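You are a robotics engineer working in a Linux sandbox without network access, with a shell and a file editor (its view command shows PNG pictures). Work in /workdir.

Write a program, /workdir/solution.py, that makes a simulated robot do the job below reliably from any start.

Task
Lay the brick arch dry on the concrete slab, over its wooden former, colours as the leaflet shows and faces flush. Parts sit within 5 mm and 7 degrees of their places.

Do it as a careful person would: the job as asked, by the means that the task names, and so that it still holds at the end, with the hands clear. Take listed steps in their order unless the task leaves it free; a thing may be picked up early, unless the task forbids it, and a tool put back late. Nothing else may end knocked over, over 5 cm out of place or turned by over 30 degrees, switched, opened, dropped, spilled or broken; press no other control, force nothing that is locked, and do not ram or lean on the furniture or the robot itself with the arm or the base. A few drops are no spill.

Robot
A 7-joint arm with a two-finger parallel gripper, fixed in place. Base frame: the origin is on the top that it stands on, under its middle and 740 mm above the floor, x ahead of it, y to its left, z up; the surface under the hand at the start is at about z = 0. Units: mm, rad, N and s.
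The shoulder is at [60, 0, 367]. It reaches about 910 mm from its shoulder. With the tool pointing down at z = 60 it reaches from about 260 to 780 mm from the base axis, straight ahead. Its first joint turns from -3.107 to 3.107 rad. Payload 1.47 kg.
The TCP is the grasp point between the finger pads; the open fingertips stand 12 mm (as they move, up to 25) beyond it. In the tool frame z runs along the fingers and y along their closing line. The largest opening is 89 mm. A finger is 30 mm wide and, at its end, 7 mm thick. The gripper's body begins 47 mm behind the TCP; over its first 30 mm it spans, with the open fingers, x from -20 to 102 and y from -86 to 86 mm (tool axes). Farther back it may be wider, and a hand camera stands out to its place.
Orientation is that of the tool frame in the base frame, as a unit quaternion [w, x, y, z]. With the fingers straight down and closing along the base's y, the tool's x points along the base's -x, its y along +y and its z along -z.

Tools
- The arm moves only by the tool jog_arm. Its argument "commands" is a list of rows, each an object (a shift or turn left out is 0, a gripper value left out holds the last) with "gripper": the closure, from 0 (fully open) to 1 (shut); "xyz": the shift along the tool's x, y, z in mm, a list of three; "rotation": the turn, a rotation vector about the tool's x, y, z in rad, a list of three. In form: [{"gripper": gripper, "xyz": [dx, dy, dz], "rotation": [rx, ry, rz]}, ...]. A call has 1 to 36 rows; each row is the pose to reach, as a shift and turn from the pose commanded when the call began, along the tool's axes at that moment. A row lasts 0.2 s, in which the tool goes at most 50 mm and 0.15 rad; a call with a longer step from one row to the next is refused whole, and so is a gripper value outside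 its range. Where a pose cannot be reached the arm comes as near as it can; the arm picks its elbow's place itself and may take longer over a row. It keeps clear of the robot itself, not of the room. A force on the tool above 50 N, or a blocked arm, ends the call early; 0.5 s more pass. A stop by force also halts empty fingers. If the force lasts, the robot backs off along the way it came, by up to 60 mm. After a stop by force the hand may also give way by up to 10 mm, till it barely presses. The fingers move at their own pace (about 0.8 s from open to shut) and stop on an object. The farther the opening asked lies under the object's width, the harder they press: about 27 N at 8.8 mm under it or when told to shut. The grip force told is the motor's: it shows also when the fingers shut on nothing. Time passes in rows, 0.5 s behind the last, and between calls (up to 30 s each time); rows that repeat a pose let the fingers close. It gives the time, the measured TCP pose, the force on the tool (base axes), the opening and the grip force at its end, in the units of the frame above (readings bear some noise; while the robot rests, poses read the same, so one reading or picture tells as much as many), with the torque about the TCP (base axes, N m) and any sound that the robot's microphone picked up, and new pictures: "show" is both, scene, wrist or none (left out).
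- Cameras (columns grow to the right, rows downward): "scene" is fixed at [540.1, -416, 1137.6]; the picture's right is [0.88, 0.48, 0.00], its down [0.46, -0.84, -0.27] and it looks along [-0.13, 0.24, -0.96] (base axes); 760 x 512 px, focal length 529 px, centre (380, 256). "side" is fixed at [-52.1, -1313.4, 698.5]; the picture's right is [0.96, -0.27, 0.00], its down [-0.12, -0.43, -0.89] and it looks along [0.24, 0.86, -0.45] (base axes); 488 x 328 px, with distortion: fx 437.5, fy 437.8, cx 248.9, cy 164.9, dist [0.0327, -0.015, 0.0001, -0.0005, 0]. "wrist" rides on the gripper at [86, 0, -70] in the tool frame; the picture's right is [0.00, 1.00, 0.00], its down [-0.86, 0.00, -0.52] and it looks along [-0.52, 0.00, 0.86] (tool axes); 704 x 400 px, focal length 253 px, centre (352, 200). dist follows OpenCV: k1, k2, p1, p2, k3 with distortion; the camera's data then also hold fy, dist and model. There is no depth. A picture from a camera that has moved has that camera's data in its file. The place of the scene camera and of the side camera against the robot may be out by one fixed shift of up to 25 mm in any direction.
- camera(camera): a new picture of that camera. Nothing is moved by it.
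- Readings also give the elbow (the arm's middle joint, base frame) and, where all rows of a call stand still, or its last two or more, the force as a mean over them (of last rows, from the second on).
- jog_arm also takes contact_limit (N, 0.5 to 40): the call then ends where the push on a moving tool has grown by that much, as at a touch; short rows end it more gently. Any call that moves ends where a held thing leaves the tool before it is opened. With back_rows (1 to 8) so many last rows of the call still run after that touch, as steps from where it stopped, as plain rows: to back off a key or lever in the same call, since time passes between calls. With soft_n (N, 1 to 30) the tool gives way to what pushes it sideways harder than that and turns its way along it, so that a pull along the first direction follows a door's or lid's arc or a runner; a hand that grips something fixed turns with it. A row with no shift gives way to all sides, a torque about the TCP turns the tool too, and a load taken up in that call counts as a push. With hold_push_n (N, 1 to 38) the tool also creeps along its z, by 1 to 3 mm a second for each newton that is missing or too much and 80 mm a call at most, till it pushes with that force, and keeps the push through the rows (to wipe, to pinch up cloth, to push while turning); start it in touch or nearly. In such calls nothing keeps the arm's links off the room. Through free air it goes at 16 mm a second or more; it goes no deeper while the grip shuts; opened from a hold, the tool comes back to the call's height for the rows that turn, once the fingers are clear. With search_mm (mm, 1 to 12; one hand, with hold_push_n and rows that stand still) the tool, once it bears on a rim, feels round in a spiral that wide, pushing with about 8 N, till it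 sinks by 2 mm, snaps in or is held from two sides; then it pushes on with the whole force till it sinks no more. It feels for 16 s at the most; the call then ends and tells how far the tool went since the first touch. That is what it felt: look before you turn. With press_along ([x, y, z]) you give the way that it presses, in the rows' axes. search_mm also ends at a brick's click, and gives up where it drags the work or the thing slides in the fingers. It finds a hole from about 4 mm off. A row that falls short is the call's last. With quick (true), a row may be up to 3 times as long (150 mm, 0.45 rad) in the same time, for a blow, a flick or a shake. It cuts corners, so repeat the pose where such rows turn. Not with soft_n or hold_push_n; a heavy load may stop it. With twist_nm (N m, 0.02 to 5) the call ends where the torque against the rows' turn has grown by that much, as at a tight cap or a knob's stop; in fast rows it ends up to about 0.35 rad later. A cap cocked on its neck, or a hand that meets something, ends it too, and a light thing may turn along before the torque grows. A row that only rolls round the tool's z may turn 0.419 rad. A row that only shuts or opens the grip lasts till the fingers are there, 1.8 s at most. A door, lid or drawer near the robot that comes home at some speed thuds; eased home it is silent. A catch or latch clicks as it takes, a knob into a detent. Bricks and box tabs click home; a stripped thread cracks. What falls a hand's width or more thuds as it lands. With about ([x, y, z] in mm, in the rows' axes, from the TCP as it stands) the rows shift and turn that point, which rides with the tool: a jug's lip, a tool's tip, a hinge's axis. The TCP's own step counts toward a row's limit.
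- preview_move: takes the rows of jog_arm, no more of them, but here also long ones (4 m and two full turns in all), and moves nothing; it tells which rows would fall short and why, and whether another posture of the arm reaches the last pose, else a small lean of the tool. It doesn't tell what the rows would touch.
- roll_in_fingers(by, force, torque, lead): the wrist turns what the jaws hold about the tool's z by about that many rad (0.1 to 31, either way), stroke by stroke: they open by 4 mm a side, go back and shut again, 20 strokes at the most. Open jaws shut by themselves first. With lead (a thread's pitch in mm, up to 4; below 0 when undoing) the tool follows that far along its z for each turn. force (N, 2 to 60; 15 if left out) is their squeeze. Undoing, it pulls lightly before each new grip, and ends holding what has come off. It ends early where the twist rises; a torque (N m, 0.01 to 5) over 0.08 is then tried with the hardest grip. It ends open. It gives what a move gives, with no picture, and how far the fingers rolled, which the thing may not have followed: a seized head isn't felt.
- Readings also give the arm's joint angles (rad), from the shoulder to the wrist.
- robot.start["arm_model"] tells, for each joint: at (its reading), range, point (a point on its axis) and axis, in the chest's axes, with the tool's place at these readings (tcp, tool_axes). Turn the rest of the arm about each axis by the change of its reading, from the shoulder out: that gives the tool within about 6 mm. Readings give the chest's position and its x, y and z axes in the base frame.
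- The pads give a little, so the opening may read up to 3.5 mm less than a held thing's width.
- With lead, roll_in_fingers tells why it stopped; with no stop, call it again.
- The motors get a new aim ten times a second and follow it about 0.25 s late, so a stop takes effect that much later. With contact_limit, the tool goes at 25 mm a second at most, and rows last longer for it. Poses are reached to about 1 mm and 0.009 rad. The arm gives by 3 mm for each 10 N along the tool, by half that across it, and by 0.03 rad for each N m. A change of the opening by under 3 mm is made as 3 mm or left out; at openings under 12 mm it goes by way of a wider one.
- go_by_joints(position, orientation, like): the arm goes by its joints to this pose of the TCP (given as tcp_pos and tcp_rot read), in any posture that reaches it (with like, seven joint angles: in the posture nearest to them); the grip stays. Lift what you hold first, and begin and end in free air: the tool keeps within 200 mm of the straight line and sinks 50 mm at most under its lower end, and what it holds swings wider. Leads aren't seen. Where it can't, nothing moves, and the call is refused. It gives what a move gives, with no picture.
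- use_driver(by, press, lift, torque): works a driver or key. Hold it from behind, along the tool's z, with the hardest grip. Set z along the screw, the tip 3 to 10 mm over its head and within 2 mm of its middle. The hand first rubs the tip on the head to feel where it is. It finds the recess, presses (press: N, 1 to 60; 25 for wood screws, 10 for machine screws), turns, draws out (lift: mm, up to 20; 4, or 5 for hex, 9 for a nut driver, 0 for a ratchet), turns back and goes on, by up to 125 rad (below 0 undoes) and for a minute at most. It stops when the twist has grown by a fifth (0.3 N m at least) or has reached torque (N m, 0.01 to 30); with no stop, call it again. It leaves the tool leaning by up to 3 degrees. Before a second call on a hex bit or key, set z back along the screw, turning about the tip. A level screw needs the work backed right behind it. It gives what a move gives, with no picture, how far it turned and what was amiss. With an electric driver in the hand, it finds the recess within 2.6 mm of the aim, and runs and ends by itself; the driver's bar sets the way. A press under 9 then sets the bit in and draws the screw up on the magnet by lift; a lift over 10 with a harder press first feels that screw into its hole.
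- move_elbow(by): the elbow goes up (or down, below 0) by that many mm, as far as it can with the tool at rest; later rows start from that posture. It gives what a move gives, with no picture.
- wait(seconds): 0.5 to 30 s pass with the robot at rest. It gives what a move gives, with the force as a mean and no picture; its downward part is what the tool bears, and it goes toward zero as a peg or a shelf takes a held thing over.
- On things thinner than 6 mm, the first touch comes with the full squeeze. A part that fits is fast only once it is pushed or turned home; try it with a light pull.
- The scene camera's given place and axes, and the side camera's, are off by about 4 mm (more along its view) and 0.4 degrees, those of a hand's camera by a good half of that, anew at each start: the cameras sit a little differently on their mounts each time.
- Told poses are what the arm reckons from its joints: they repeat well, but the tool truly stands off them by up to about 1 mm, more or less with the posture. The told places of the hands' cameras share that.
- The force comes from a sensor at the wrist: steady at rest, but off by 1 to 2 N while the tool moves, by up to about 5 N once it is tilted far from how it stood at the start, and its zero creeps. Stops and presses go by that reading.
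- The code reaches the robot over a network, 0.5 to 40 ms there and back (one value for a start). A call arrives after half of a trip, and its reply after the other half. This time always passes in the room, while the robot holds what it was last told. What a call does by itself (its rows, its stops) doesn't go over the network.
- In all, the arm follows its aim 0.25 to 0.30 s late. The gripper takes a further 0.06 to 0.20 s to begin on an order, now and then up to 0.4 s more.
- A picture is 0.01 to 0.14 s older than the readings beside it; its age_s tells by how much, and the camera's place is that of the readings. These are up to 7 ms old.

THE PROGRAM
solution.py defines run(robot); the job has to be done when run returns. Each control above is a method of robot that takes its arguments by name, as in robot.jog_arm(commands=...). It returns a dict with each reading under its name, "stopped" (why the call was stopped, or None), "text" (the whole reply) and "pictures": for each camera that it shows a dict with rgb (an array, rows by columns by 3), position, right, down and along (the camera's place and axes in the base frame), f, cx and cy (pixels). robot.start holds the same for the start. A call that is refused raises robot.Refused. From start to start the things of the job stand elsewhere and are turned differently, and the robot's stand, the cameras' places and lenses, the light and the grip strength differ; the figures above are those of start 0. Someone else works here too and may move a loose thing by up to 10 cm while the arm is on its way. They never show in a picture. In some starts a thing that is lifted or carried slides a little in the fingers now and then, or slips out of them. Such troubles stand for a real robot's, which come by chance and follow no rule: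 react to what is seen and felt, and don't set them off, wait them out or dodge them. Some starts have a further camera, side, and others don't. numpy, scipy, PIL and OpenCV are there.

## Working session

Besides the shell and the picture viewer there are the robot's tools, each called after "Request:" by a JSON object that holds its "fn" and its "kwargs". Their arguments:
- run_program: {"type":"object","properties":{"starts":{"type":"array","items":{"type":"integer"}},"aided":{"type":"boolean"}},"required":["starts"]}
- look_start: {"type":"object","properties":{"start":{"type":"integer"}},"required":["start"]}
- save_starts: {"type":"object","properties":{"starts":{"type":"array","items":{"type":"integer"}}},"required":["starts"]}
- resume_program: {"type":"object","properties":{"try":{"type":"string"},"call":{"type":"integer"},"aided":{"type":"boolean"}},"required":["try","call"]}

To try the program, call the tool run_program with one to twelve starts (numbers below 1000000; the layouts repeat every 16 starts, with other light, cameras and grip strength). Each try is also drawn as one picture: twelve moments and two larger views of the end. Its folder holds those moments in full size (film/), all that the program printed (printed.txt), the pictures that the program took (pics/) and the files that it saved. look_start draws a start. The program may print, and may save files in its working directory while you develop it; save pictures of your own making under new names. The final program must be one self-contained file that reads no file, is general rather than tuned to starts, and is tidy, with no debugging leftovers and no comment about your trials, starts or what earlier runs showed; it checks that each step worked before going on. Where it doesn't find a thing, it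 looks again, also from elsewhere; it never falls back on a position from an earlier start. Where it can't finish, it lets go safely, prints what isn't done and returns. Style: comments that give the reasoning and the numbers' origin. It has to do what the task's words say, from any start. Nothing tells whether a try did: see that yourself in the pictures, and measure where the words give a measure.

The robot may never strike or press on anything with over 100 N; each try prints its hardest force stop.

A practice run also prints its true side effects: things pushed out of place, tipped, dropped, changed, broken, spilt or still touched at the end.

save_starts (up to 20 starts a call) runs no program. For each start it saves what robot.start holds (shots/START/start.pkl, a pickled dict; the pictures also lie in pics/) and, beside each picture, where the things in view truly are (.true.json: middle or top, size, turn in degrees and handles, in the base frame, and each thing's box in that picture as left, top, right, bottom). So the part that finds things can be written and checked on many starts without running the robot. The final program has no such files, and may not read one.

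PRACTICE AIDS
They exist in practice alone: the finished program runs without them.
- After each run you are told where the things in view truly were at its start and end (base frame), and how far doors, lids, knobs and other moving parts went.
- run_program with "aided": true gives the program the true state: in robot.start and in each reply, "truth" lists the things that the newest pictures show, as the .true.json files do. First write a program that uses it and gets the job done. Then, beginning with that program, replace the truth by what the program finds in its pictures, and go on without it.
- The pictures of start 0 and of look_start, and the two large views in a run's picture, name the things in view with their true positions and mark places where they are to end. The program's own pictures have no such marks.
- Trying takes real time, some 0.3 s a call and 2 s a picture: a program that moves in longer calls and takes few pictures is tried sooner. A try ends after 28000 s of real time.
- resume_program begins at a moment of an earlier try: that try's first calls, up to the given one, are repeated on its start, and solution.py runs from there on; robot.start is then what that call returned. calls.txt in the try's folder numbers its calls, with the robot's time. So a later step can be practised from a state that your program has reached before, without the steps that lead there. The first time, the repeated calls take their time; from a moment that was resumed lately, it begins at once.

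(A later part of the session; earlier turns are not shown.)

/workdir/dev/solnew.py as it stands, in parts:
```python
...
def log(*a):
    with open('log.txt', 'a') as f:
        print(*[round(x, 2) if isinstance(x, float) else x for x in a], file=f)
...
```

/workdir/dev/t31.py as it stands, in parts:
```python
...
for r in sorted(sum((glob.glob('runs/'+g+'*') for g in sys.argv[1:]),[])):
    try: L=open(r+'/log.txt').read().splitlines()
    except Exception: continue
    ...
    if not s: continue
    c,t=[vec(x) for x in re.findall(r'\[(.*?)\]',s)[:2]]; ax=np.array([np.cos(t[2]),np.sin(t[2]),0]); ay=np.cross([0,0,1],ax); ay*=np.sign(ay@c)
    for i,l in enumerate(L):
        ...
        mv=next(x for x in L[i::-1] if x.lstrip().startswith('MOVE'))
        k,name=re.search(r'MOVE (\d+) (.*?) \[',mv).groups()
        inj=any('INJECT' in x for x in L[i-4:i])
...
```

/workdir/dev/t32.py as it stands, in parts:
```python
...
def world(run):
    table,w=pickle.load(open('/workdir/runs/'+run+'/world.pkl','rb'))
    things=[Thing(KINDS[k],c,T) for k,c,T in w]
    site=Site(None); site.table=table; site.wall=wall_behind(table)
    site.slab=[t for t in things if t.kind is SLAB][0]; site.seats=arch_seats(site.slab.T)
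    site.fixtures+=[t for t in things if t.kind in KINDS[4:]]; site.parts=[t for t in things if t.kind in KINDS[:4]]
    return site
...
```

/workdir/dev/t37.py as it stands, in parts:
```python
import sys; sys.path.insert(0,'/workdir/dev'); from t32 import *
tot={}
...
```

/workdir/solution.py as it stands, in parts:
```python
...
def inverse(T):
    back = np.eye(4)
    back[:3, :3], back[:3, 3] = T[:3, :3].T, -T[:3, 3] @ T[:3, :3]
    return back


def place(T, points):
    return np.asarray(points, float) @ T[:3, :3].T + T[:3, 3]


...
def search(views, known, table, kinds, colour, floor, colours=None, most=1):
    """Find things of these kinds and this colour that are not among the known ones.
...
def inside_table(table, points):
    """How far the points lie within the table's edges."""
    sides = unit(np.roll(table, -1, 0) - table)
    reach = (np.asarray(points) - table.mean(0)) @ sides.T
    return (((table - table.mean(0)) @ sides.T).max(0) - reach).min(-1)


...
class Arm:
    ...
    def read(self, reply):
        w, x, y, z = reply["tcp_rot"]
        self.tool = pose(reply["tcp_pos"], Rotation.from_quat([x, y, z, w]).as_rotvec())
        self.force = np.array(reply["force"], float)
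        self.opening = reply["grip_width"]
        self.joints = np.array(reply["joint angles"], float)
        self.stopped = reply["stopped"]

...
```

Request:
{"fn": "run_program", "kwargs": {"starts": [1300,1301,1302,1304,1305,1306,1308,1309,1310,1311], "aided": true}}

```text
start 1300: the program ran to its end; ended at 488 s after 386 calls; force stops 0; side effects: arch former on the floor; picture: runs/031_start1300/film.png
truly, at the start (base frame, mm): wooden former middle [211.0, -198.0, 50.0], turned 43.0 degrees; red straight brick middle [575.0, -74.0, 15.0], turned 51.0 degrees; red straight brick middle [430.0, -204.0, 15.0], turned 103.0 degrees; beige straight brick middle [312.0, 64.0, 15.0], turned 45.0 degrees; beige straight brick middle [697.0, -11.0, 15.0], turned 131.0 degrees; red straight brick middle [196.0, -366.0, 15.0], turned -148.0 degrees; red straight brick middle [758.0, 70.0, 15.0], turned -2.0 degrees; beige wedge brick middle [304.0, -231.0, 20.0], turned 57.0 degrees; beige wedge brick middle [587.0, 222.0, 20.0], turned 50.0 degrees; red wedge brick middle [143.0, -305.0, 20.0], turned 48.0 degrees; red wedge brick middle [688.0, 334.0, 20.0], turned 60.0 degrees; beige wedge brick middle [260.0, -446.0, 33.0], turned 172.0 degrees; beige wedge brick middle [695.0, 150.0, 33.0], turned 12.0 degrees; red wedge brick middle [529.0, 306.0, 33.0], turned -148.0 degrees; red wedge brick middle [318.0, 177.0, 33.0], turned 176.0 degrees; grey keystone middle [696.0, 468.0, 42.0], turned -47.0 degrees
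truly, at the end (base frame, mm): wooden former middle [961.0, -1486.0, -653.0], turned 151.0 degrees; red straight brick middle [575.0, -74.0, 15.0], turned 51.0 degrees; red straight brick middle [430.0, -204.0, 15.0], turned 103.0 degrees; beige straight brick middle [312.0, 64.0, 15.0], turned 45.0 degrees; beige straight brick middle [697.0, -11.0, 15.0], turned 131.0 degrees; red straight brick middle [196.0, -366.0, 15.0], turned -148.0 degrees; red straight brick middle [644.0, 88.0, 15.0], turned -9.0 degrees; beige wedge brick middle [304.0, -231.0, 20.0], turned 57.0 degrees; beige wedge brick middle [587.0, 222.0, 20.0], turned 50.0 degrees; red wedge brick middle [143.0, -305.0, 20.0], turned 48.0 degrees; red wedge brick middle [688.0, 334.0, 20.0], turned 60.0 degrees; beige wedge brick middle [260.0, -446.0, 33.0], turned 172.0 degrees; beige wedge brick middle [695.0, 150.0, 33.0], turned 12.0 degrees; red wedge brick middle [529.0, 306.0, 33.0], turned -148.0 degrees; red wedge brick middle [318.0, 177.0, 33.0], turned 176.0 degrees; grey keystone middle [696.0, 468.0, 42.0], turned -47.0 degrees
The wooden former has slipped out of the fingers.
The red straight brick has slipped out of the fingers.
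The wooden former is no longer where it was on the table.
Stopped: a wooden former is nowhere to be seen.
Not laid: wooden former, red straight brick, red straight brick, beige straight brick, beige straight brick, red straight brick, red straight brick, beige wedge brick, beige wedge brick, red wedge brick, red wedge brick, beige wedge brick, beige wedge brick, red wedge brick, red wedge brick, grey keystone

start 1301: the program ran to its end; ended at 317 s after 233 calls; force stops 0; side effects: none; picture: runs/031_start1301/film.png
truly, at the start (base frame, mm): wooden former middle [67.0, -205.0, 87.0], turned 38.0 degrees; red straight brick middle [703.0, -6.0, 15.0], turned 172.0 degrees; red straight brick middle [370.0, -282.0, 15.0], turned 53.0 degrees; beige straight brick middle [509.0, -174.0, 15.0], turned -111.0 degrees; beige straight brick middle [593.0, -97.0, 15.0], turned 159.0 degrees; red straight brick middle [278.0, -383.0, 15.0], turned 179.0 degrees; red straight brick middle [351.0, 104.0, 15.0], turned 83.0 degrees; beige wedge brick middle [195.0, -249.0, 20.0], turned 37.0 degrees; beige wedge brick middle [521.0, 124.0, 20.0], turned 15.0 degrees; red wedge brick middle [77.0, -346.0, 20.0], turned 80.0 degrees; red wedge brick middle [608.0, 243.0, 20.0], turned 72.0 degrees; beige wedge brick middle [196.0, -465.0, 33.0], turned 109.0 degrees; beige wedge brick middle [802.0, 172.0, 33.0], turned 89.0 degrees; red wedge brick middle [762.0, 320.0, 33.0], turned 113.0 degrees; red wedge brick middle [682.0, 106.0, 33.0], turned -48.0 degrees; grey keystone middle [566.0, 18.0, 42.0], turned 151.0 degrees
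truly, at the end (base frame, mm): wooden former middle [-35.0, -743.0, 22.0], turned -27.0 degrees; red straight brick middle [703.0, -6.0, 15.0], turned 172.0 degrees; red straight brick middle [370.0, -282.0, 15.0], turned 53.0 degrees; beige straight brick middle [509.0, -174.0, 15.0], turned -111.0 degrees; beige straight brick middle [593.0, -97.0, 15.0], turned 159.0 degrees; red straight brick middle [278.0, -383.0, 15.0], turned 179.0 degrees; red straight brick middle [351.0, 104.0, 15.0], turned 83.0 degrees; beige wedge brick middle [195.0, -249.0, 20.0], turned 37.0 degrees; beige wedge brick middle [521.0, 124.0, 20.0], turned 15.0 degrees; red wedge brick middle [77.0, -346.0, 20.0], turned 80.0 degrees; red wedge brick middle [608.0, 243.0, 20.0], turned 72.0 degrees; beige wedge brick middle [196.0, -465.0, 33.0], turned 109.0 degrees; beige wedge brick middle [802.0, 172.0, 33.0], turned 89.0 degrees; red wedge brick middle [762.0, 320.0, 33.0], turned 113.0 degrees; red wedge brick middle [682.0, 106.0, 33.0], turned -48.0 degrees; grey keystone middle [566.0, 18.0, 42.0], turned 151.0 degrees
The wooden former has slipped out of the fingers.
Stopped: a wooden former is nowhere to be seen.
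Not laid: wooden former, red straight brick, red straight brick, beige straight brick, beige straight brick, red straight brick, red straight brick, beige wedge brick, beige wedge brick, red wedge brick, red wedge brick, beige wedge brick, beige wedge brick, red wedge brick, red wedge brick, grey keystone

start 1302: the program ran to its end; ended at 703 s after 528 calls; force stops 0; side effects: arch brick1a on the floor; arch brick0a was dropped, not set down; arch brick2a was dropped, not set down; arch brick1b was dropped, not set down; arch brick1a was dropped, not set down; picture: runs/031_start1302/film.png
truly, at the start (base frame, mm): wooden former middle [151.0, -215.0, 87.0], turned 73.0 degrees; red straight brick middle [450.0, 85.0, 15.0], turned -147.0 degrees; red straight brick middle [416.0, 173.0, 15.0], turned -12.0 degrees; beige straight brick middle [421.0, -10.0, 15.0], turned -169.0 degrees; beige straight brick middle [487.0, 276.0, 15.0], turned 98.0 degrees; red straight brick middle [424.0, -169.0, 15.0], turned 104.0 degrees; red straight brick middle [327.0, 589.0, 15.0], turned -74.0 degrees; beige wedge brick middle [285.0, -134.0, 20.0], turned 84.0 degrees; beige wedge brick middle [300.0, 378.0, 20.0], turned 53.0 degrees; red wedge brick middle [316.0, -242.0, 20.0], turned 71.0 degrees; red wedge brick middle [299.0, 487.0, 20.0], turned 97.0 degrees; beige wedge brick middle [463.0, -291.0, 33.0], turned 132.0 degrees; beige wedge brick middle [449.0, 382.0, 33.0], turned -76.0 degrees; red wedge brick middle [458.0, 523.0, 33.0], turned 5.0 degrees; red wedge brick middle [211.0, 484.0, 33.0], turned -69.0 degrees; grey keystone middle [172.0, 632.0, 42.0], turned -32.0 degrees
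truly, at the end (base frame, mm): wooden former middle [306.0, 110.0, 109.0], turned -90.0 degrees; red straight brick middle [205.0, -365.0, 25.0], turned 22.0 degrees; red straight brick middle [303.0, 231.0, 37.0], turned 89.0 degrees; beige straight brick middle [1128.0, -61.0, -725.0], turned 135.0 degrees; beige straight brick middle [305.0, 231.0, 67.0], turned -90.0 degrees; red straight brick middle [305.0, -12.0, 37.0], turned -90.0 degrees; red straight brick middle [327.0, 589.0, 15.0], turned -74.0 degrees; beige wedge brick middle [285.0, -134.0, 20.0], turned 84.0 degrees; beige wedge brick middle [300.0, 378.0, 20.0], turned 53.0 degrees; red wedge brick middle [316.0, -242.0, 20.0], turned 71.0 degrees; red wedge brick middle [299.0, 487.0, 20.0], turned 97.0 degrees; beige wedge brick middle [463.0, -291.0, 33.0], turned 132.0 degrees; beige wedge brick middle [449.0, 382.0, 33.0], turned -76.0 degrees; red wedge brick middle [458.0, 523.0, 33.0], turned 5.0 degrees; red wedge brick middle [211.0, 484.0, 33.0], turned -69.0 degrees; grey keystone middle [172.0, 632.0, 42.0], turned -32.0 degrees
The red straight brick has slipped out of the fingers.
The red straight brick is taken off the slab.
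The beige straight brick has slipped out of the fingers.
The beige straight brick has slipped out of the fingers.
The beige straight brick has slipped out of the fingers.
The red straight brick is taken off the slab.
The red straight brick has slipped out of the fingers.
Stopped: a beige straight brick is nowhere to be seen.
Not laid: beige straight brick, red straight brick, red straight brick, beige wedge brick, beige wedge brick, red wedge brick, red wedge brick, beige wedge brick, beige wedge brick, red wedge brick, red wedge brick, grey keystone

start 1304: the program ran to its end; ended at 1682 s after 1192 calls; force stops 0; side effects: arch brick2b was dropped, not set down; arch brick0b was dropped, not set down; arch wedge3b was dropped, not set down; arch brick2a was dropped, not set down; arch wedge0a was dropped, not set down; arch key was dropped, not set down; picture: runs/031_start1304/film.png
truly, at the start (base frame, mm): wooden former middle [216.0, -206.0, 87.0], turned -92.0 degrees; red straight brick middle [471.0, 183.0, 15.0], turned 99.0 degrees; red straight brick middle [453.0, 332.0, 15.0], turned 78.0 degrees; beige straight brick middle [420.0, 34.0, 15.0], turned 173.0 degrees; beige straight brick middle [506.0, 685.0, 15.0], turned 96.0 degrees; red straight brick middle [452.0, -105.0, 15.0], turned 129.0 degrees; red straight brick middle [210.0, 472.0, 15.0], turned 21.0 degrees; beige wedge brick middle [206.0, 33.0, 20.0], turned 84.0 degrees; beige wedge brick middle [349.0, 489.0, 20.0], turned 54.0 degrees; red wedge brick middle [322.0, -122.0, 20.0], turned 102.0 degrees; red wedge brick middle [373.0, 608.0, 20.0], turned 92.0 degrees; beige wedge brick middle [392.0, 114.0, 33.0], turned 21.0 degrees; beige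 wedge brick middle [454.0, 502.0, 33.0], turned -123.0 degrees; red wedge brick middle [154.0, 265.0, 33.0], turned 78.0 degrees; red wedge brick middle [412.0, 726.0, 33.0], turned -172.0 degrees; grey keystone middle [213.0, 615.0, 42.0], turned 98.0 degrees
truly, at the end (base frame, mm): wooden former middle [305.0, 210.0, 109.0], turned 90.0 degrees; red straight brick middle [306.0, 89.0, 37.0], turned -90.0 degrees; red straight brick middle [305.0, 330.0, 37.0], turned -91.0 degrees; beige straight brick middle [302.0, 328.0, 67.0], turned -96.0 degrees; beige straight brick middle [305.0, 88.0, 67.0], turned 90.0 degrees; red straight brick middle [305.0, 331.0, 97.0], turned 90.0 degrees; red straight brick middle [306.0, 89.0, 97.0], turned -90.0 degrees; beige wedge brick middle [306.0, 93.0, 132.0], turned 90.0 degrees; beige wedge brick middle [305.0, 327.0, 132.0], turned 90.0 degrees; red wedge brick middle [306.0, 107.0, 171.0], turned 90.0 degrees; red wedge brick middle [306.0, 313.0, 170.0], turned 90.0 degrees; beige wedge brick middle [307.0, 133.0, 202.0], turned 90.0 degrees; beige wedge brick middle [306.0, 286.0, 202.0], turned -90.0 degrees; red wedge brick middle [306.0, 251.0, 222.0], turned -90.0 degrees; red wedge brick middle [306.0, 169.0, 223.0], turned -90.0 degrees; grey keystone middle [306.0, 210.0, 239.0], turned -90.0 degrees
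The red straight brick has slipped out of the fingers.
The red straight brick is taken off the slab.
The red straight brick has slipped out of the fingers.
The red straight brick has slipped out of the fingers.
The red straight brick is taken off the slab.
The red straight brick has slipped out of the fingers.
The red straight brick has slipped out of the fingers.
The red straight brick is taken off the slab.
The red straight brick has slipped out of the fingers.
The grey keystone has slipped out of the fingers.
The beige wedge brick has slipped out of the fingers.
The red wedge brick has slipped out of the fingers.
The grey keystone is no longer where it was on the table.
The grey keystone has slipped out of the fingers.
The grey keystone has slipped out of the fingers.
The grey keystone has slipped out of the fingers.
The grey keystone has slipped out of the fingers.
The arch is laid.

start 1305: the program ran to its end; ended at 578 s after 447 calls; force stops 0; side effects: arch brick1a on the floor; picture: runs/031_start1305/film.png
truly, at the start (base frame, mm): wooden former middle [110.0, -314.0, 87.0], turned 90.0 degrees; red straight brick middle [437.0, 66.0, 15.0], turned -85.0 degrees; red straight brick middle [441.0, 183.0, 15.0], turned -20.0 degrees; beige straight brick middle [442.0, -33.0, 15.0], turned -21.0 degrees; beige straight brick middle [382.0, 435.0, 15.0], turned 54.0 degrees; red straight brick middle [425.0, -164.0, 15.0], turned 128.0 degrees; red straight brick middle [475.0, 426.0, 15.0], turned 3.0 degrees; beige wedge brick middle [340.0, -138.0, 20.0], turned 89.0 degrees; beige wedge brick middle [392.0, 319.0, 20.0], turned 60.0 degrees; red wedge brick middle [210.0, -308.0, 20.0], turned 94.0 degrees; red wedge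 brick middle [368.0, 541.0, 20.0], turned 97.0 degrees; beige wedge brick middle [517.0, -163.0, 33.0], turned -77.0 degrees; beige wedge brick middle [449.0, 628.0, 33.0], turned -73.0 degrees; red wedge brick middle [229.0, 553.0, 33.0], turned -130.0 degrees; red wedge brick middle [189.0, 353.0, 33.0], turned -36.0 degrees; grey keystone middle [246.0, 458.0, 42.0], turned 151.0 degrees
truly, at the end (base frame, mm): 
The red straight brick has slipped out of the fingers.
The beige straight brick has slipped out of the fingers.
The beige straight brick has slipped out of the fingers.
The beige straight brick has slipped out of the fingers.
Stopped: a beige straight brick is nowhere to be seen.
Not laid: beige straight brick, red straight brick, red straight brick, beige wedge brick, beige wedge brick, red wedge brick, red wedge brick, beige wedge brick, beige wedge brick, red wedge brick, red wedge brick, grey keystone

start 1306: the program ran to its end; ended at 325 s after 238 calls; force stops 0; side effects: arch former on the floor; picture: runs/031_start1306/film.png
truly, at the start (base frame, mm): wooden former middle [84.0, -223.0, 87.0], turned 38.0 degrees; red straight brick middle [395.0, -181.0, 15.0], turned 108.0 degrees; red straight brick middle [357.0, 86.0, 15.0], turned 131.0 degrees; beige straight brick middle [541.0, -123.0, 15.0], turned 127.0 degrees; beige straight brick middle [350.0, -328.0, 15.0], turned 174.0 degrees; red straight brick middle [199.0, -397.0, 15.0], turned 168.0 degrees; red straight brick middle [668.0, -35.0, 15.0], turned -16.0 degrees; beige wedge brick middle [219.0, -279.0, 20.0], turned 32.0 degrees; beige wedge brick middle [489.0, 197.0, 20.0], turned 61.0 degrees; red wedge brick middle [113.0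, -351.0, 20.0], turned 65.0 degrees; red wedge brick middle [722.0, 147.0, 20.0], turned 30.0 degrees; beige wedge brick middle [156.0, -505.0, 33.0], turned 162.0 degrees; beige wedge brick middle [794.0, 96.0, 33.0], turned -171.0 degrees; red wedge brick middle [554.0, 99.0, 33.0], turned -158.0 degrees; red wedge brick middle [567.0, 288.0, 33.0], turned 68.0 degrees; grey keystone middle [710.0, 257.0, 42.0], turned -53.0 degrees
truly, at the end (base frame, mm): wooden former middle [964.0, -478.0, -718.0], turned -52.0 degrees; red straight brick middle [395.0, -181.0, 15.0], turned 108.0 degrees; red straight brick middle [357.0, 86.0, 15.0], turned 131.0 degrees; beige straight brick middle [541.0, -123.0, 15.0], turned 127.0 degrees; beige straight brick middle [352.0, -329.0, 15.0], turned 174.0 degrees; red straight brick middle [199.0, -397.0, 15.0], turned 168.0 degrees; red straight brick middle [668.0, -35.0, 15.0], turned -16.0 degrees; beige wedge brick middle [219.0, -279.0, 20.0], turned 32.0 degrees; beige wedge brick middle [489.0, 197.0, 20.0], turned 61.0 degrees; red wedge brick middle [113.0, -351.0, 20.0], turned 65.0 degrees; red wedge brick middle [722.0, 147.0, 20.0], turned 30.0 degrees; beige wedge brick middle [156.0, -505.0, 33.0], turned 162.0 degrees; beige wedge brick middle [794.0, 96.0, 33.0], turned -171.0 degrees; red wedge brick middle [554.0, 99.0, 33.0], turned -158.0 degrees; red wedge brick middle [567.0, 288.0, 33.0], turned 68.0 degrees; grey keystone middle [710.0, 257.0, 42.0], turned -53.0 degrees
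The wooden former has slipped out of the fingers.
Stopped: a wooden former is nowhere to be seen.
Not laid: wooden former, red straight brick, red straight brick, beige straight brick, beige straight brick, red straight brick, red straight brick, beige wedge brick, beige wedge brick, red wedge brick, red wedge brick, beige wedge brick, beige wedge brick, red wedge brick, red wedge brick, grey keystone

start 1308: the program ran to its end; ended at 576 s after 445 calls; force stops 0; side effects: arch brick0b on the floor; picture: runs/031_start1308/film.png
truly, at the start (base frame, mm): wooden former middle [163.0, -233.0, 87.0], turned -75.0 degrees; red straight brick middle [485.0, 44.0, 15.0], turned 78.0 degrees; red straight brick middle [469.0, 186.0, 15.0], turned -139.0 degrees; beige straight brick middle [487.0, -88.0, 15.0], turned -95.0 degrees; beige straight brick middle [439.0, 391.0, 15.0], turned 115.0 degrees; red straight brick middle [432.0, -337.0, 15.0], turned -98.0 degrees; red straight brick middle [491.0, 572.0, 15.0], turned -82.0 degrees; beige wedge brick middle [361.0, -177.0, 20.0], turned 101.0 degrees; beige wedge brick middle [268.0, 338.0, 20.0], turned 87.0 degrees; red wedge brick middle [282.0, -288.0, 20.0], turned 63.0 degrees; red wedge brick middle [354.0, 496.0, 20.0], turned 91.0 degrees; beige wedge brick middle [486.0, -195.0, 33.0], turned 40.0 degrees; beige wedge brick middle [331.0, 650.0, 33.0], turned 30.0 degrees; red wedge brick middle [172.0, 512.0, 33.0], turned -166.0 degrees; red wedge brick middle [202.0, 651.0, 33.0], turned -123.0 degrees; grey keystone middle [186.0, 379.0, 42.0], turned -27.0 degrees
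truly, at the end (base frame, mm): wooden former middle [304.0, 110.0, 109.0], turned 90.0 degrees; red straight brick middle [305.0, -11.0, 37.0], turned 90.0 degrees; red straight brick middle [755.0, -58.0, -715.0], turned 96.0 degrees; beige straight brick middle [305.0, -12.0, 67.0], turned 90.0 degrees; beige straight brick middle [305.0, 231.0, 67.0], turned -90.0 degrees; red straight brick middle [305.0, -12.0, 97.0], turned -90.0 degrees; red straight brick middle [304.0, 231.0, 37.0], turned 90.0 degrees; beige wedge brick middle [361.0, -177.0, 20.0], turned 101.0 degrees; beige wedge brick middle [268.0, 338.0, 20.0], turned 87.0 degrees; red wedge brick middle [282.0, -288.0, 20.0], turned 63.0 degrees; red wedge brick middle [354.0, 496.0, 20.0], turned 91.0 degrees; beige wedge brick middle [486.0, -195.0, 33.0], turned 40.0 degrees; beige wedge brick middle [331.0, 650.0, 33.0], turned 30.0 degrees; red wedge brick middle [172.0, 512.0, 33.0], turned -166.0 degrees; red wedge brick middle [202.0, 651.0, 33.0], turned -123.0 degrees; grey keystone middle [186.0, 379.0, 42.0], turned -27.0 degrees
The red straight brick has slipped out of the fingers.
A grasp has come to nothing.
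The red straight brick is no longer where it was on the table.
The beige straight brick has slipped out of the fingers.
Stopped: a red straight brick is nowhere to be seen.
Not laid: red straight brick, beige wedge brick, beige wedge brick, red wedge brick, red wedge brick, beige wedge brick, beige wedge brick, red wedge brick, red wedge brick, grey keystone

start 1309: the program ran to its end; ended at 344 s after 250 calls; force stops 0; side effects: arch former on the floor; picture: runs/031_start1309/film.png
truly, at the start (base frame, mm): wooden former middle [390.0, -156.0, 87.0], turned -139.0 degrees; red straight brick middle [514.0, -156.0, 15.0], turned 127.0 degrees; red straight brick middle [412.0, 162.0, 15.0], turned 94.0 degrees; beige straight brick middle [448.0, -244.0, 15.0], turned 176.0 degrees; beige straight brick middle [613.0, -31.0, 15.0], turned 88.0 degrees; red straight brick middle [101.0, -417.0, 15.0], turned 127.0 degrees; red straight brick middle [762.0, 407.0, 15.0], turned -73.0 degrees; beige wedge brick middle [210.0, -113.0, 20.0], turned 69.0 degrees; beige wedge brick middle [641.0, 95.0, 20.0], turned 66.0 degrees; red wedge brick middle [146.0, -263.0, 20.0], turned 61.0 degrees; red wedge brick middle [705.0, 331.0, 20.0], turned 43.0 degrees; beige wedge brick middle [307.0, -340.0, 33.0], turned 79.0 degrees; beige wedge brick middle [503.0, 210.0, 33.0], turned 89.0 degrees; red wedge brick middle [533.0, 310.0, 33.0], turned 118.0 degrees; red wedge brick middle [670.0, 212.0, 33.0], turned -80.0 degrees; grey keystone middle [775.0, 199.0, 42.0], turned -136.0 degrees
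truly, at the end (base frame, mm): wooden former middle [827.0, -432.0, -653.0], turned 75.0 degrees; red straight brick middle [514.0, -156.0, 15.0], turned 127.0 degrees; red straight brick middle [412.0, 162.0, 15.0], turned 94.0 degrees; beige straight brick middle [448.0, -244.0, 15.0], turned 176.0 degrees; beige straight brick middle [613.0, -31.0, 15.0], turned 88.0 degrees; red straight brick middle [101.0, -417.0, 15.0], turned 127.0 degrees; red straight brick middle [762.0, 407.0, 15.0], turned -73.0 degrees; beige wedge brick middle [322.0, -276.0, 20.0], turned -2.0 degrees; beige wedge brick middle [641.0, 95.0, 20.0], turned 66.0 degrees; red wedge brick middle [146.0, -263.0, 20.0], turned 61.0 degrees; red wedge brick middle [705.0, 331.0, 20.0], turned 43.0 degrees; beige wedge brick middle [307.0, -340.0, 33.0], turned 79.0 degrees; beige wedge brick middle [503.0, 210.0, 33.0], turned 89.0 degrees; red wedge brick middle [533.0, 310.0, 33.0], turned 118.0 degrees; red wedge brick middle [670.0, 212.0, 33.0], turned -80.0 degrees; grey keystone middle [775.0, 199.0, 42.0], turned -136.0 degrees
The wooden former has slipped out of the fingers.
Stopped: a wooden former is nowhere to be seen.
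Not laid: wooden former, red straight brick, red straight brick, beige straight brick, beige straight brick, red straight brick, red straight brick, beige wedge brick, beige wedge brick, red wedge brick, red wedge brick, beige wedge brick, beige wedge brick, red wedge brick, red wedge brick, grey keystone

start 1310: the program ran to its end; ended at 557 s after 430 calls; force stops 0; side effects: arch brick1b on the floor; picture: runs/031_start1310/film.png
truly, at the start (base frame, mm): wooden former middle [411.0, -91.0, 87.0], turned -89.0 degrees; red straight brick middle [491.0, 260.0, 15.0], turned 152.0 degrees; red straight brick middle [164.0, 251.0, 15.0], turned 170.0 degrees; beige straight brick middle [401.0, 96.0, 15.0], turned 98.0 degrees; beige straight brick middle [490.0, 140.0, 15.0], turned -63.0 degrees; red straight brick middle [463.0, -287.0, 15.0], turned 62.0 degrees; red straight brick middle [474.0, 370.0, 15.0], turned -19.0 degrees; beige wedge brick middle [263.0, -17.0, 20.0], turned 59.0 degrees; beige wedge brick middle [383.0, 433.0, 20.0], turned 73.0 degrees; red wedge brick middle [234.0, -209.0, 20.0], turned 58.0 degrees; red wedge brick middle [406.0, 618.0, 20.0], turned 89.0 degrees; beige wedge brick middle [500.0, -113.0, 33.0], turned 111.0 degrees; beige wedge brick middle [476.0, 502.0, 33.0], turned 30.0 degrees; red wedge brick middle [138.0, 344.0, 33.0], turned 21.0 degrees; red wedge brick middle [276.0, 496.0, 33.0], turned 102.0 degrees; grey keystone middle [168.0, 713.0, 42.0], turned 143.0 degrees
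truly, at the end (base frame, mm): wooden former middle [305.0, 209.0, 110.0], turned 90.0 degrees; red straight brick middle [491.0, 260.0, 15.0], turned 152.0 degrees; red straight brick middle [164.0, 251.0, 15.0], turned 170.0 degrees; beige straight brick middle [305.0, 331.0, 67.0], turned -90.0 degrees; beige straight brick middle [1417.0, 710.0, -725.0], turned -92.0 degrees; red straight brick middle [305.0, 89.0, 37.0], turned 90.0 degrees; red straight brick middle [305.0, 331.0, 37.0], turned -90.0 degrees; beige wedge brick middle [263.0, -17.0, 20.0], turned 59.0 degrees; beige wedge brick middle [383.0, 433.0, 20.0], turned 73.0 degrees; red wedge brick middle [234.0, -209.0, 20.0], turned 58.0 degrees; red wedge brick middle [406.0, 618.0, 20.0], turned 89.0 degrees; beige wedge brick middle [500.0, -113.0, 33.0], turned 111.0 degrees; beige wedge brick middle [476.0, 502.0, 33.0], turned 30.0 degrees; red wedge brick middle [138.0, 344.0, 33.0], turned 21.0 degrees; red wedge brick middle [276.0, 496.0, 33.0], turned 102.0 degrees; grey keystone middle [168.0, 713.0, 42.0], turned 143.0 degrees
The beige straight brick has slipped out of the fingers.
The beige straight brick has slipped out of the fingers.
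Stopped: a beige straight brick is nowhere to be seen.
Not laid: beige straight brick, red straight brick, red straight brick, beige wedge brick, beige wedge brick, red wedge brick, red wedge brick, beige wedge brick, beige wedge brick, red wedge brick, red wedge brick, grey keystone

start 1311: the program ran to its end; ended at 219 s after 140 calls; force stops 0; side effects: none; picture: runs/031_start1311/film.png
truly, at the start (base frame, mm): wooden former middle [150.0, -479.0, 87.0], turned 26.0 degrees; red straight brick middle [405.0, -174.0, 15.0], turned -78.0 degrees; red straight brick middle [528.0, -161.0, 15.0], turned -82.0 degrees; beige straight brick middle [310.0, -303.0, 15.0], turned -56.0 degrees; beige straight brick middle [611.0, -32.0, 15.0], turned -2.0 degrees; red straight brick middle [273.0, -391.0, 15.0], turned 28.0 degrees; red straight brick middle [664.0, 58.0, 15.0], turned -47.0 degrees; beige wedge brick middle [136.0, -236.0, 20.0], turned 74.0 degrees; beige wedge brick middle [571.0, 128.0, 20.0], turned 27.0 degrees; red wedge brick middle [118.0, -369.0, 20.0], turned 45.0 degrees; red wedge brick middle [714.0, 170.0, 20.0], turned 73.0 degrees; beige wedge brick middle [-57.0, -287.0, 33.0], turned -75.0 degrees; beige wedge brick middle [716.0, -14.0, 33.0], turned -41.0 degrees; red wedge brick middle [474.0, 233.0, 33.0], turned -98.0 degrees; red wedge brick middle [804.0, 145.0, 33.0], turned 47.0 degrees; grey keystone middle [616.0, 270.0, 42.0], turned 10.0 degrees
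truly, at the end (base frame, mm): wooden former middle [109.0, -184.0, 49.0], turned -20.0 degrees; red straight brick middle [405.0, -174.0, 15.0], turned -78.0 degrees; red straight brick middle [528.0, -161.0, 15.0], turned -82.0 degrees; beige straight brick middle [317.0, -311.0, 15.0], turned -50.0 degrees; beige straight brick middle [611.0, -32.0, 15.0], turned -2.0 degrees; red straight brick middle [273.0, -391.0, 15.0], turned 28.0 degrees; red straight brick middle [664.0, 58.0, 15.0], turned -47.0 degrees; beige wedge brick middle [134.0, -237.0, 20.0], turned 73.0 degrees; beige wedge brick middle [571.0, 128.0, 20.0], turned 27.0 degrees; red wedge brick middle [118.0, -369.0, 20.0], turned 45.0 degrees; red wedge brick middle [714.0, 170.0, 20.0], turned 73.0 degrees; beige wedge brick middle [-57.0, -287.0, 33.0], turned -75.0 degrees; beige wedge brick middle [716.0, -14.0, 33.0], turned -41.0 degrees; red wedge brick middle [474.0, 233.0, 33.0], turned -98.0 degrees; red wedge brick middle [804.0, 145.0, 33.0], turned 47.0 degrees; grey keystone middle [616.0, 270.0, 42.0], turned 10.0 degrees
The wooden former has slipped out of the fingers.
No move is left, so all is looked at again.
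The beige wedge brick is no longer where it was on the table.
Stopped: there is no way to bring a wooden former.
Not laid: wooden former, red straight brick, red straight brick, beige straight brick, beige straight brick, red straight brick, red straight brick, beige wedge brick, beige wedge brick, red wedge brick, red wedge brick, beige wedge brick, beige wedge brick, red wedge brick, red wedge brick, grey keystone
```

```bash
cd /workdir && cp v/final_026.py solution.py; cat > dev/t38.py <<'E'
# every drop of a run: where (slab frame, distance to the edge), injected or not, and whether the part was found again
import re,glob,sys,pickle,numpy as np
runs=sys.argv[1:]; sys.argv=['x','solnew']; sys.path.insert(0,'/workdir/dev'); from t32 import *
vec=lambda s:np.array([float(x) for x in s.replace(',',' ').split()])
for r in sorted(sum((glob.glob('runs/'+g+'*') for g in runs),[])):
    L=open(r+'/log.txt').read().splitlines(); site=world(r[5:]); s=np.sign(site.slab.T[:3,1]@site.slab.centre)
    for i,l in enumerate(L):
        if 'DROPPED' not in l: continue
        p=vec(re.search(r'\[(.*?)\]',l).group(1)); x,y,_=place(inverse(site.slab.T),p)
        k,name=re.search(r'MOVE (\d+) (.*?) \[',next(x for x in L[i::-1] if x.startswith('MOVE'))).groups()
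        inj=any('INJECT' in x for x in L[i-4:i])
        nd=next((j for j in range(i+1,len(L)) if L[j].startswith('MOVE')),len(L))
        f=[x for x in L[i:nd] if x.startswith('found')]
        lost=bool(f) and not f[-1].strip().endswith('missing')
        print(r.split('start')[1],'inj' if inj else 'nat',k.rjust(2),name[:12].ljust(12),f'x {x:.0f} y {y*s:.0f} z {p[2]:.0f} edge {inside_table(site.table,p[None])[0]:.0f}','LOST' if lost else '')
E
python3 dev/t38.py 031
```

```text
1300 nat  0 wooden forme x -0 y -0 z 204 edge 255 
1300 nat  0 red straight x -58 y 166 z 113 edge 89 
1301 nat  0 wooden forme x -0 y 0 z 204 edge 251 LOST
1302 inj  2 red straight x -133 y 60 z 208 edge 192 
1302 inj  3 beige straig x 129 y 0 z 196 edge 252 
1302 inj  3 beige straig x 129 y 0 z 197 edge 252 
1302 inj  4 beige straig x -131 y 30 z 171 edge 222 LOST
1302 inj  3 red straight x -299 y 125 z 132 edge 126 LOST
1304 inj  1 red straight x 128 y 0 z 183 edge 252 
1304 nat  1 red straight x 128 y 177 z 65 edge 75 
1304 inj  1 red straight x 129 y -1 z 182 edge 253 
1304 inj  5 red straight x 129 y 0 z 176 edge 252 
1304 inj  5 red straight x 129 y 0 z 176 edge 252 
1304 inj  5 red straight x 129 y 0 z 201 edge 252 
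1304 nat  6 grey keyston x 154 y 174 z 164 edge 78 
1304 inj  8 beige wedge  x -134 y 1 z 184 edge 252 
1304 nat 14 red wedge br x -25 y -0 z 326 edge 253 
1304 nat 15 grey keyston x -373 y 101 z 153 edge 152 
1304 nat 15 grey keyston x 0 y 1 z 349 edge 252 
1304 nat 15 grey keyston x 1 y 0 z 349 edge 252 
1304 nat 15 grey keyston x -0 y 1 z 349 edge 252 
1305 nat  2 red straight x -44 y 132 z 65 edge 115 
1305 nat  3 beige straig x 129 y 0 z 196 edge 247 
1305 nat  3 beige straig x -143 y 137 z 65 edge 110 
1305 nat  3 beige straig x 130 y -1 z 220 edge 248 LOST
1306 nat  0 wooden forme x 17 y 25 z 205 edge 226 LOST
1308 inj  2 red straight x -130 y 1 z 209 edge 247 LOST
1308 inj  4 beige straig x -129 y 0 z 196 edge 248 LOST
1309 nat  0 wooden forme x 0 y 1 z 203 edge 249 LOST
1310 inj  3 beige straig x 129 y 0 z 196 edge 247 LOST
1310 nat  3 beige straig x -347 y 70 z 61 edge 177 LOST
1311 nat  0 wooden forme x 16 y 26 z 205 edge 226 
```

```bash
cd /workdir && cmp solution.py v/final_026.py && echo same && wc -l solution.py && ls runs | tail -20 && diff -r src v/src_026 | head -150
```

```text
same
2251 solution.py
030_start1202
030_start1203
030_start1204
030_start1205
030_start1206
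030_start1207
030_start1208
030_start1209
030_start1210
030_start1211
031_start1300
031_start1301
031_start1302
031_start1304
031_start1305
031_start1306
031_start1308
031_start1309
031_start1310
031_start1311
diff -r src/p5_plan.py v/src_026/p5_plan.py
324c324
<     """The shift that brings a load to where it could be taken up again, should it fall.
---
>     """The shift that brings a load 100 mm within the table and the arm's reach, should it fall.
326,327c326
<     A wedge that falls may tumble for 160 mm, so the table's edge is kept that far off. With the
<     hand leaning, the arm reaches a brick from 160 to 820 mm out; 100 mm of that are kept in hand.
---
>     With the hand leaning, the arm reaches a brick up to some 820 mm out from its shoulder.
330c329
<     shift = unit(out) * np.clip(np.linalg.norm(out), 260, 720) - out
---
>     shift = -unit(out) * max(np.linalg.norm(out) - 720, 0)
332c331
<         shift = shift - outward * max((centre + shift - corner) @ outward + 160, 0)
---
>         shift = shift - outward * max((centre + shift - corner) @ outward + 100, 0)
336,349d334
< def carrying_line(first, last, load, table):
<     """Poses of the tool, at the table's level, that lead a load straight between two postures.
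< 
<     One long swing would bulge toward the table's edge, and would fling a load that slips out.
<     Hops of 80 mm and 0.7 rad stay within 10 mm of the line and under some 0.2 m/s.
<     """
<     a, b = (place(links(angles)[0], load.centre) for angles in (first, last))
<     hops = int(max(np.linalg.norm((b - a)[:2]) / 80, abs(last - first)[:6].max() / 0.7)) + 1
<     for share in np.arange(1, hops) / hops:
<         tool, centre = links(first + share * (last - first))[0], a + share * (b - a)
<         tool = shifted(tool, centre + inward(centre, table) - place(tool, load.centre))
<         yield shifted(tool, -Z * tool[2, 3])
< 
< 
393,395c378,382
<         if load and all(stops):
<             for foot in carrying_line(stops[0][1], stops[1][1], load, table):
<                 ladders.insert(-1, stops_above(foot, asides))
---
>         if load and all(stops):     # a swing of 0.7 rad bulges by 30 to 40 mm
>             hops = int(abs(stops[1][1] - stops[0][1])[:6].max() / 0.7) + 1
>             for angles in np.linspace(stops[0][1], stops[1][1], hops + 1)[1:-1]:
>                 foot = shifted(links(angles)[0], -Z * links(angles)[0][2, 3])
>                 ladders.insert(-1, stops_above(foot, [inward(place(foot, load.centre), table)]))
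407c394
<     # The stops lie to one side only where they have to.
---
>     # The ends slant only where they have to.
diff -r src/p6_site.py v/src_026/p6_site.py
47,50d46
<     def same_side(self, a, b):
<         """Whether two things lie toward the same end of the slab."""
<         return np.prod(place(inverse(self.slab.T), [a.centre, b.centre])[:, 0]) > 0
< 
diff -r src/p7_work.py v/src_026/p7_work.py
34c34
<             if _time.time() > T0 + 4500: raise Trouble('DEV time limit')  #DEV
---
>             if _time.time() > T0 + 2600: raise Trouble('DEV time limit')  #DEV
109c109,111
<             near = [brick for brick in arch[1:] if site.same_side(brick, part)]
---
>             to_slab = inverse(site.slab.T)
>             near = [brick for brick in arch[1:]
>                     if place(to_slab, brick.centre)[0] * place(to_slab, part.centre)[0] > 0]
133,139c135,137
<         for near in (True, False):
<             # From the far side a part is carried over the whole arch, so it must be much easier.
<             limit = cost - 0.8 * (cost < EASY)
<             for part in suited:
<                 if site.same_side(part, seat) == near and (
<                         move := best_move(part, [seat], things, self.barred, min(cost, limit))):
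<                     best, cost = (part, move), move[0]
---
>         for part in suited:
>             move = best_move(part, [seat], things, self.barred, cost)
>             best, cost = ((part, move), move[0]) if move else (best, cost)
```

```bash
cd /workdir && cat dev/inject.py && for d in runs/031_*; do echo == $d; grep -n -E "INJECT|DROPPED" $d/log.txt | cut -c1-200; done
```

```text
# practice only: lets go of the held part now and then, to exercise the recovery
_run = run
def run(robot):
    rng = np.random.default_rng(int(robot.start["pictures"]["wrist"]["rgb"].sum()))
    sites = []; init = Site.__init__
    def remember(self, arm): init(self, arm); sites.append(self)
    Site.__init__ = remember
    def hooked(name, p):
        plain = getattr(Arm, name)
        def method(arm, *a, **k):
            ok = plain(arm, *a, **k)
            site = sites[0]
            if site.held and arm.opening > arm.wanted + 5 and rng.random() < p and Obstacles(site.obstacles).hand_gap(arm.tool, arm.opening + 14) > 2:
                log('  INJECT', name, site.in_hand.centre); w = arm.wanted; arm.grip(min(w + 28, 88.8)); arm.grip(w)
            return ok
        setattr(Arm, name, method)
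    hooked('swing', 0.09)
    _run(robot)
== runs/031_start1300
49:  INJECT swing [ 274.87 -157.02  193.83]
55:  DROPPED [434.63   3.43 204.26]
88:  INJECT swing [649.34  83.14 112.6 ]
95:  DROPPED [ 511.66 -154.8   113.31]
== runs/031_start1301
52:  INJECT swing [ 163.73 -335.28  221.4 ]
59:  DROPPED [364.05 -67.16 204.34]
== runs/031_start1302
121:  INJECT swing [366.34 -23.22 207.57]
124:  DROPPED [366.44 -23.07 207.57]
219:  INJECT swing [351.64 258.15 133.7 ]
223:  DROPPED [306.41 239.7  196.28]
251:  INJECT swing [306.16 239.67 196.72]
254:  DROPPED [306.38 239.79 196.81]
313:  INJECT swing [336.29 -20.81 170.95]
316:  DROPPED [336.07 -20.84 170.55]
386:  INJECT swing [ 431.41 -188.79  131.52]
389:  DROPPED [ 431.51 -188.89  131.62]
== runs/031_start1304
110:  INJECT swing [305.49 338.98 183.12]
113:  DROPPED [305.96 338.   182.92]
184:  DROPPED [482.64 337.78  64.76]
217:  INJECT swing [352.22 333.24 183.37]
221:  DROPPED [305.22 338.44 182.27]
449:  INJECT swing [274.49 382.5  137.53]
453:  DROPPED [306.1  338.82 175.93]
509:  INJECT swing [306.2  338.81 176.4 ]
512:  DROPPED [306.   338.55 176.1 ]
581:  INJECT swing [352.43 338.31 184.33]
585:  DROPPED [306.09 339.1  201.43]
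645:  INJECT swing [319.51 513.61 163.95]
651:  DROPPED [479.97 363.8  163.75]
753:  INJECT swing [320.12   2.85 164.15]
757:  DROPPED [306.45  75.66 184.42]
989:  INJECT swing [331.89 385.45 233.97]
995:  DROPPED [305.26 184.21 326.49]
1090:  INJECT swing [327.93 120.72 317.77]
1097:  DROPPED [ 406.08 -162.93  152.58]
1145:  INJECT swing [ 326.85 -184.75  159.07]
1153:  DROPPED [306.28 209.81 348.67]
1185:  INJECT swing [ 351.75 -115.95  160.28]
1192:  DROPPED [305.84 210.5  349.18]
1221:  INJECT swing [341.71 -51.18 160.68]
1228:  DROPPED [306.24 209.18 348.58]
== runs/031_start1305
117:  DROPPED [436.88  65.56  64.84]
174:  INJECT swing [355.85 369.15 110.06]
179:  DROPPED [305.31 238.6  195.76]
205:  DROPPED [441.82 -33.5   64.73]
234:  INJECT swing [347.91 103.41 234.66]
239:  DROPPED [304.33 239.58 219.98]
== runs/031_start1306
59:  INJECT swing [ 316.69 -319.1   220.49]
65:  DROPPED [393.36 -72.4  205.14]
== runs/031_start1308
117:  INJECT swing [347.73 212.27 232.5 ]
121:  DROPPED [304.79 239.91 208.7 ]
263:  INJECT swing [333.09 289.01 110.02]
267:  DROPPED [304.22 239.44 196.1 ]
== runs/031_start1309
73:  INJECT swing [ 405.21 -101.99  200.94]
78:  DROPPED [434.49   4.06 202.64]
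== runs/031_start1310
144:  INJECT swing [350.33 288.95 234.29]
148:  DROPPED [304.8  339.01 196.28]
235:  DROPPED [ 374.63 -136.51   61.43]
== runs/031_start1311
52:  INJECT swing [ 290.5  -307.08  202.21]
58:  DROPPED [392.88 -74.11 204.51]
```

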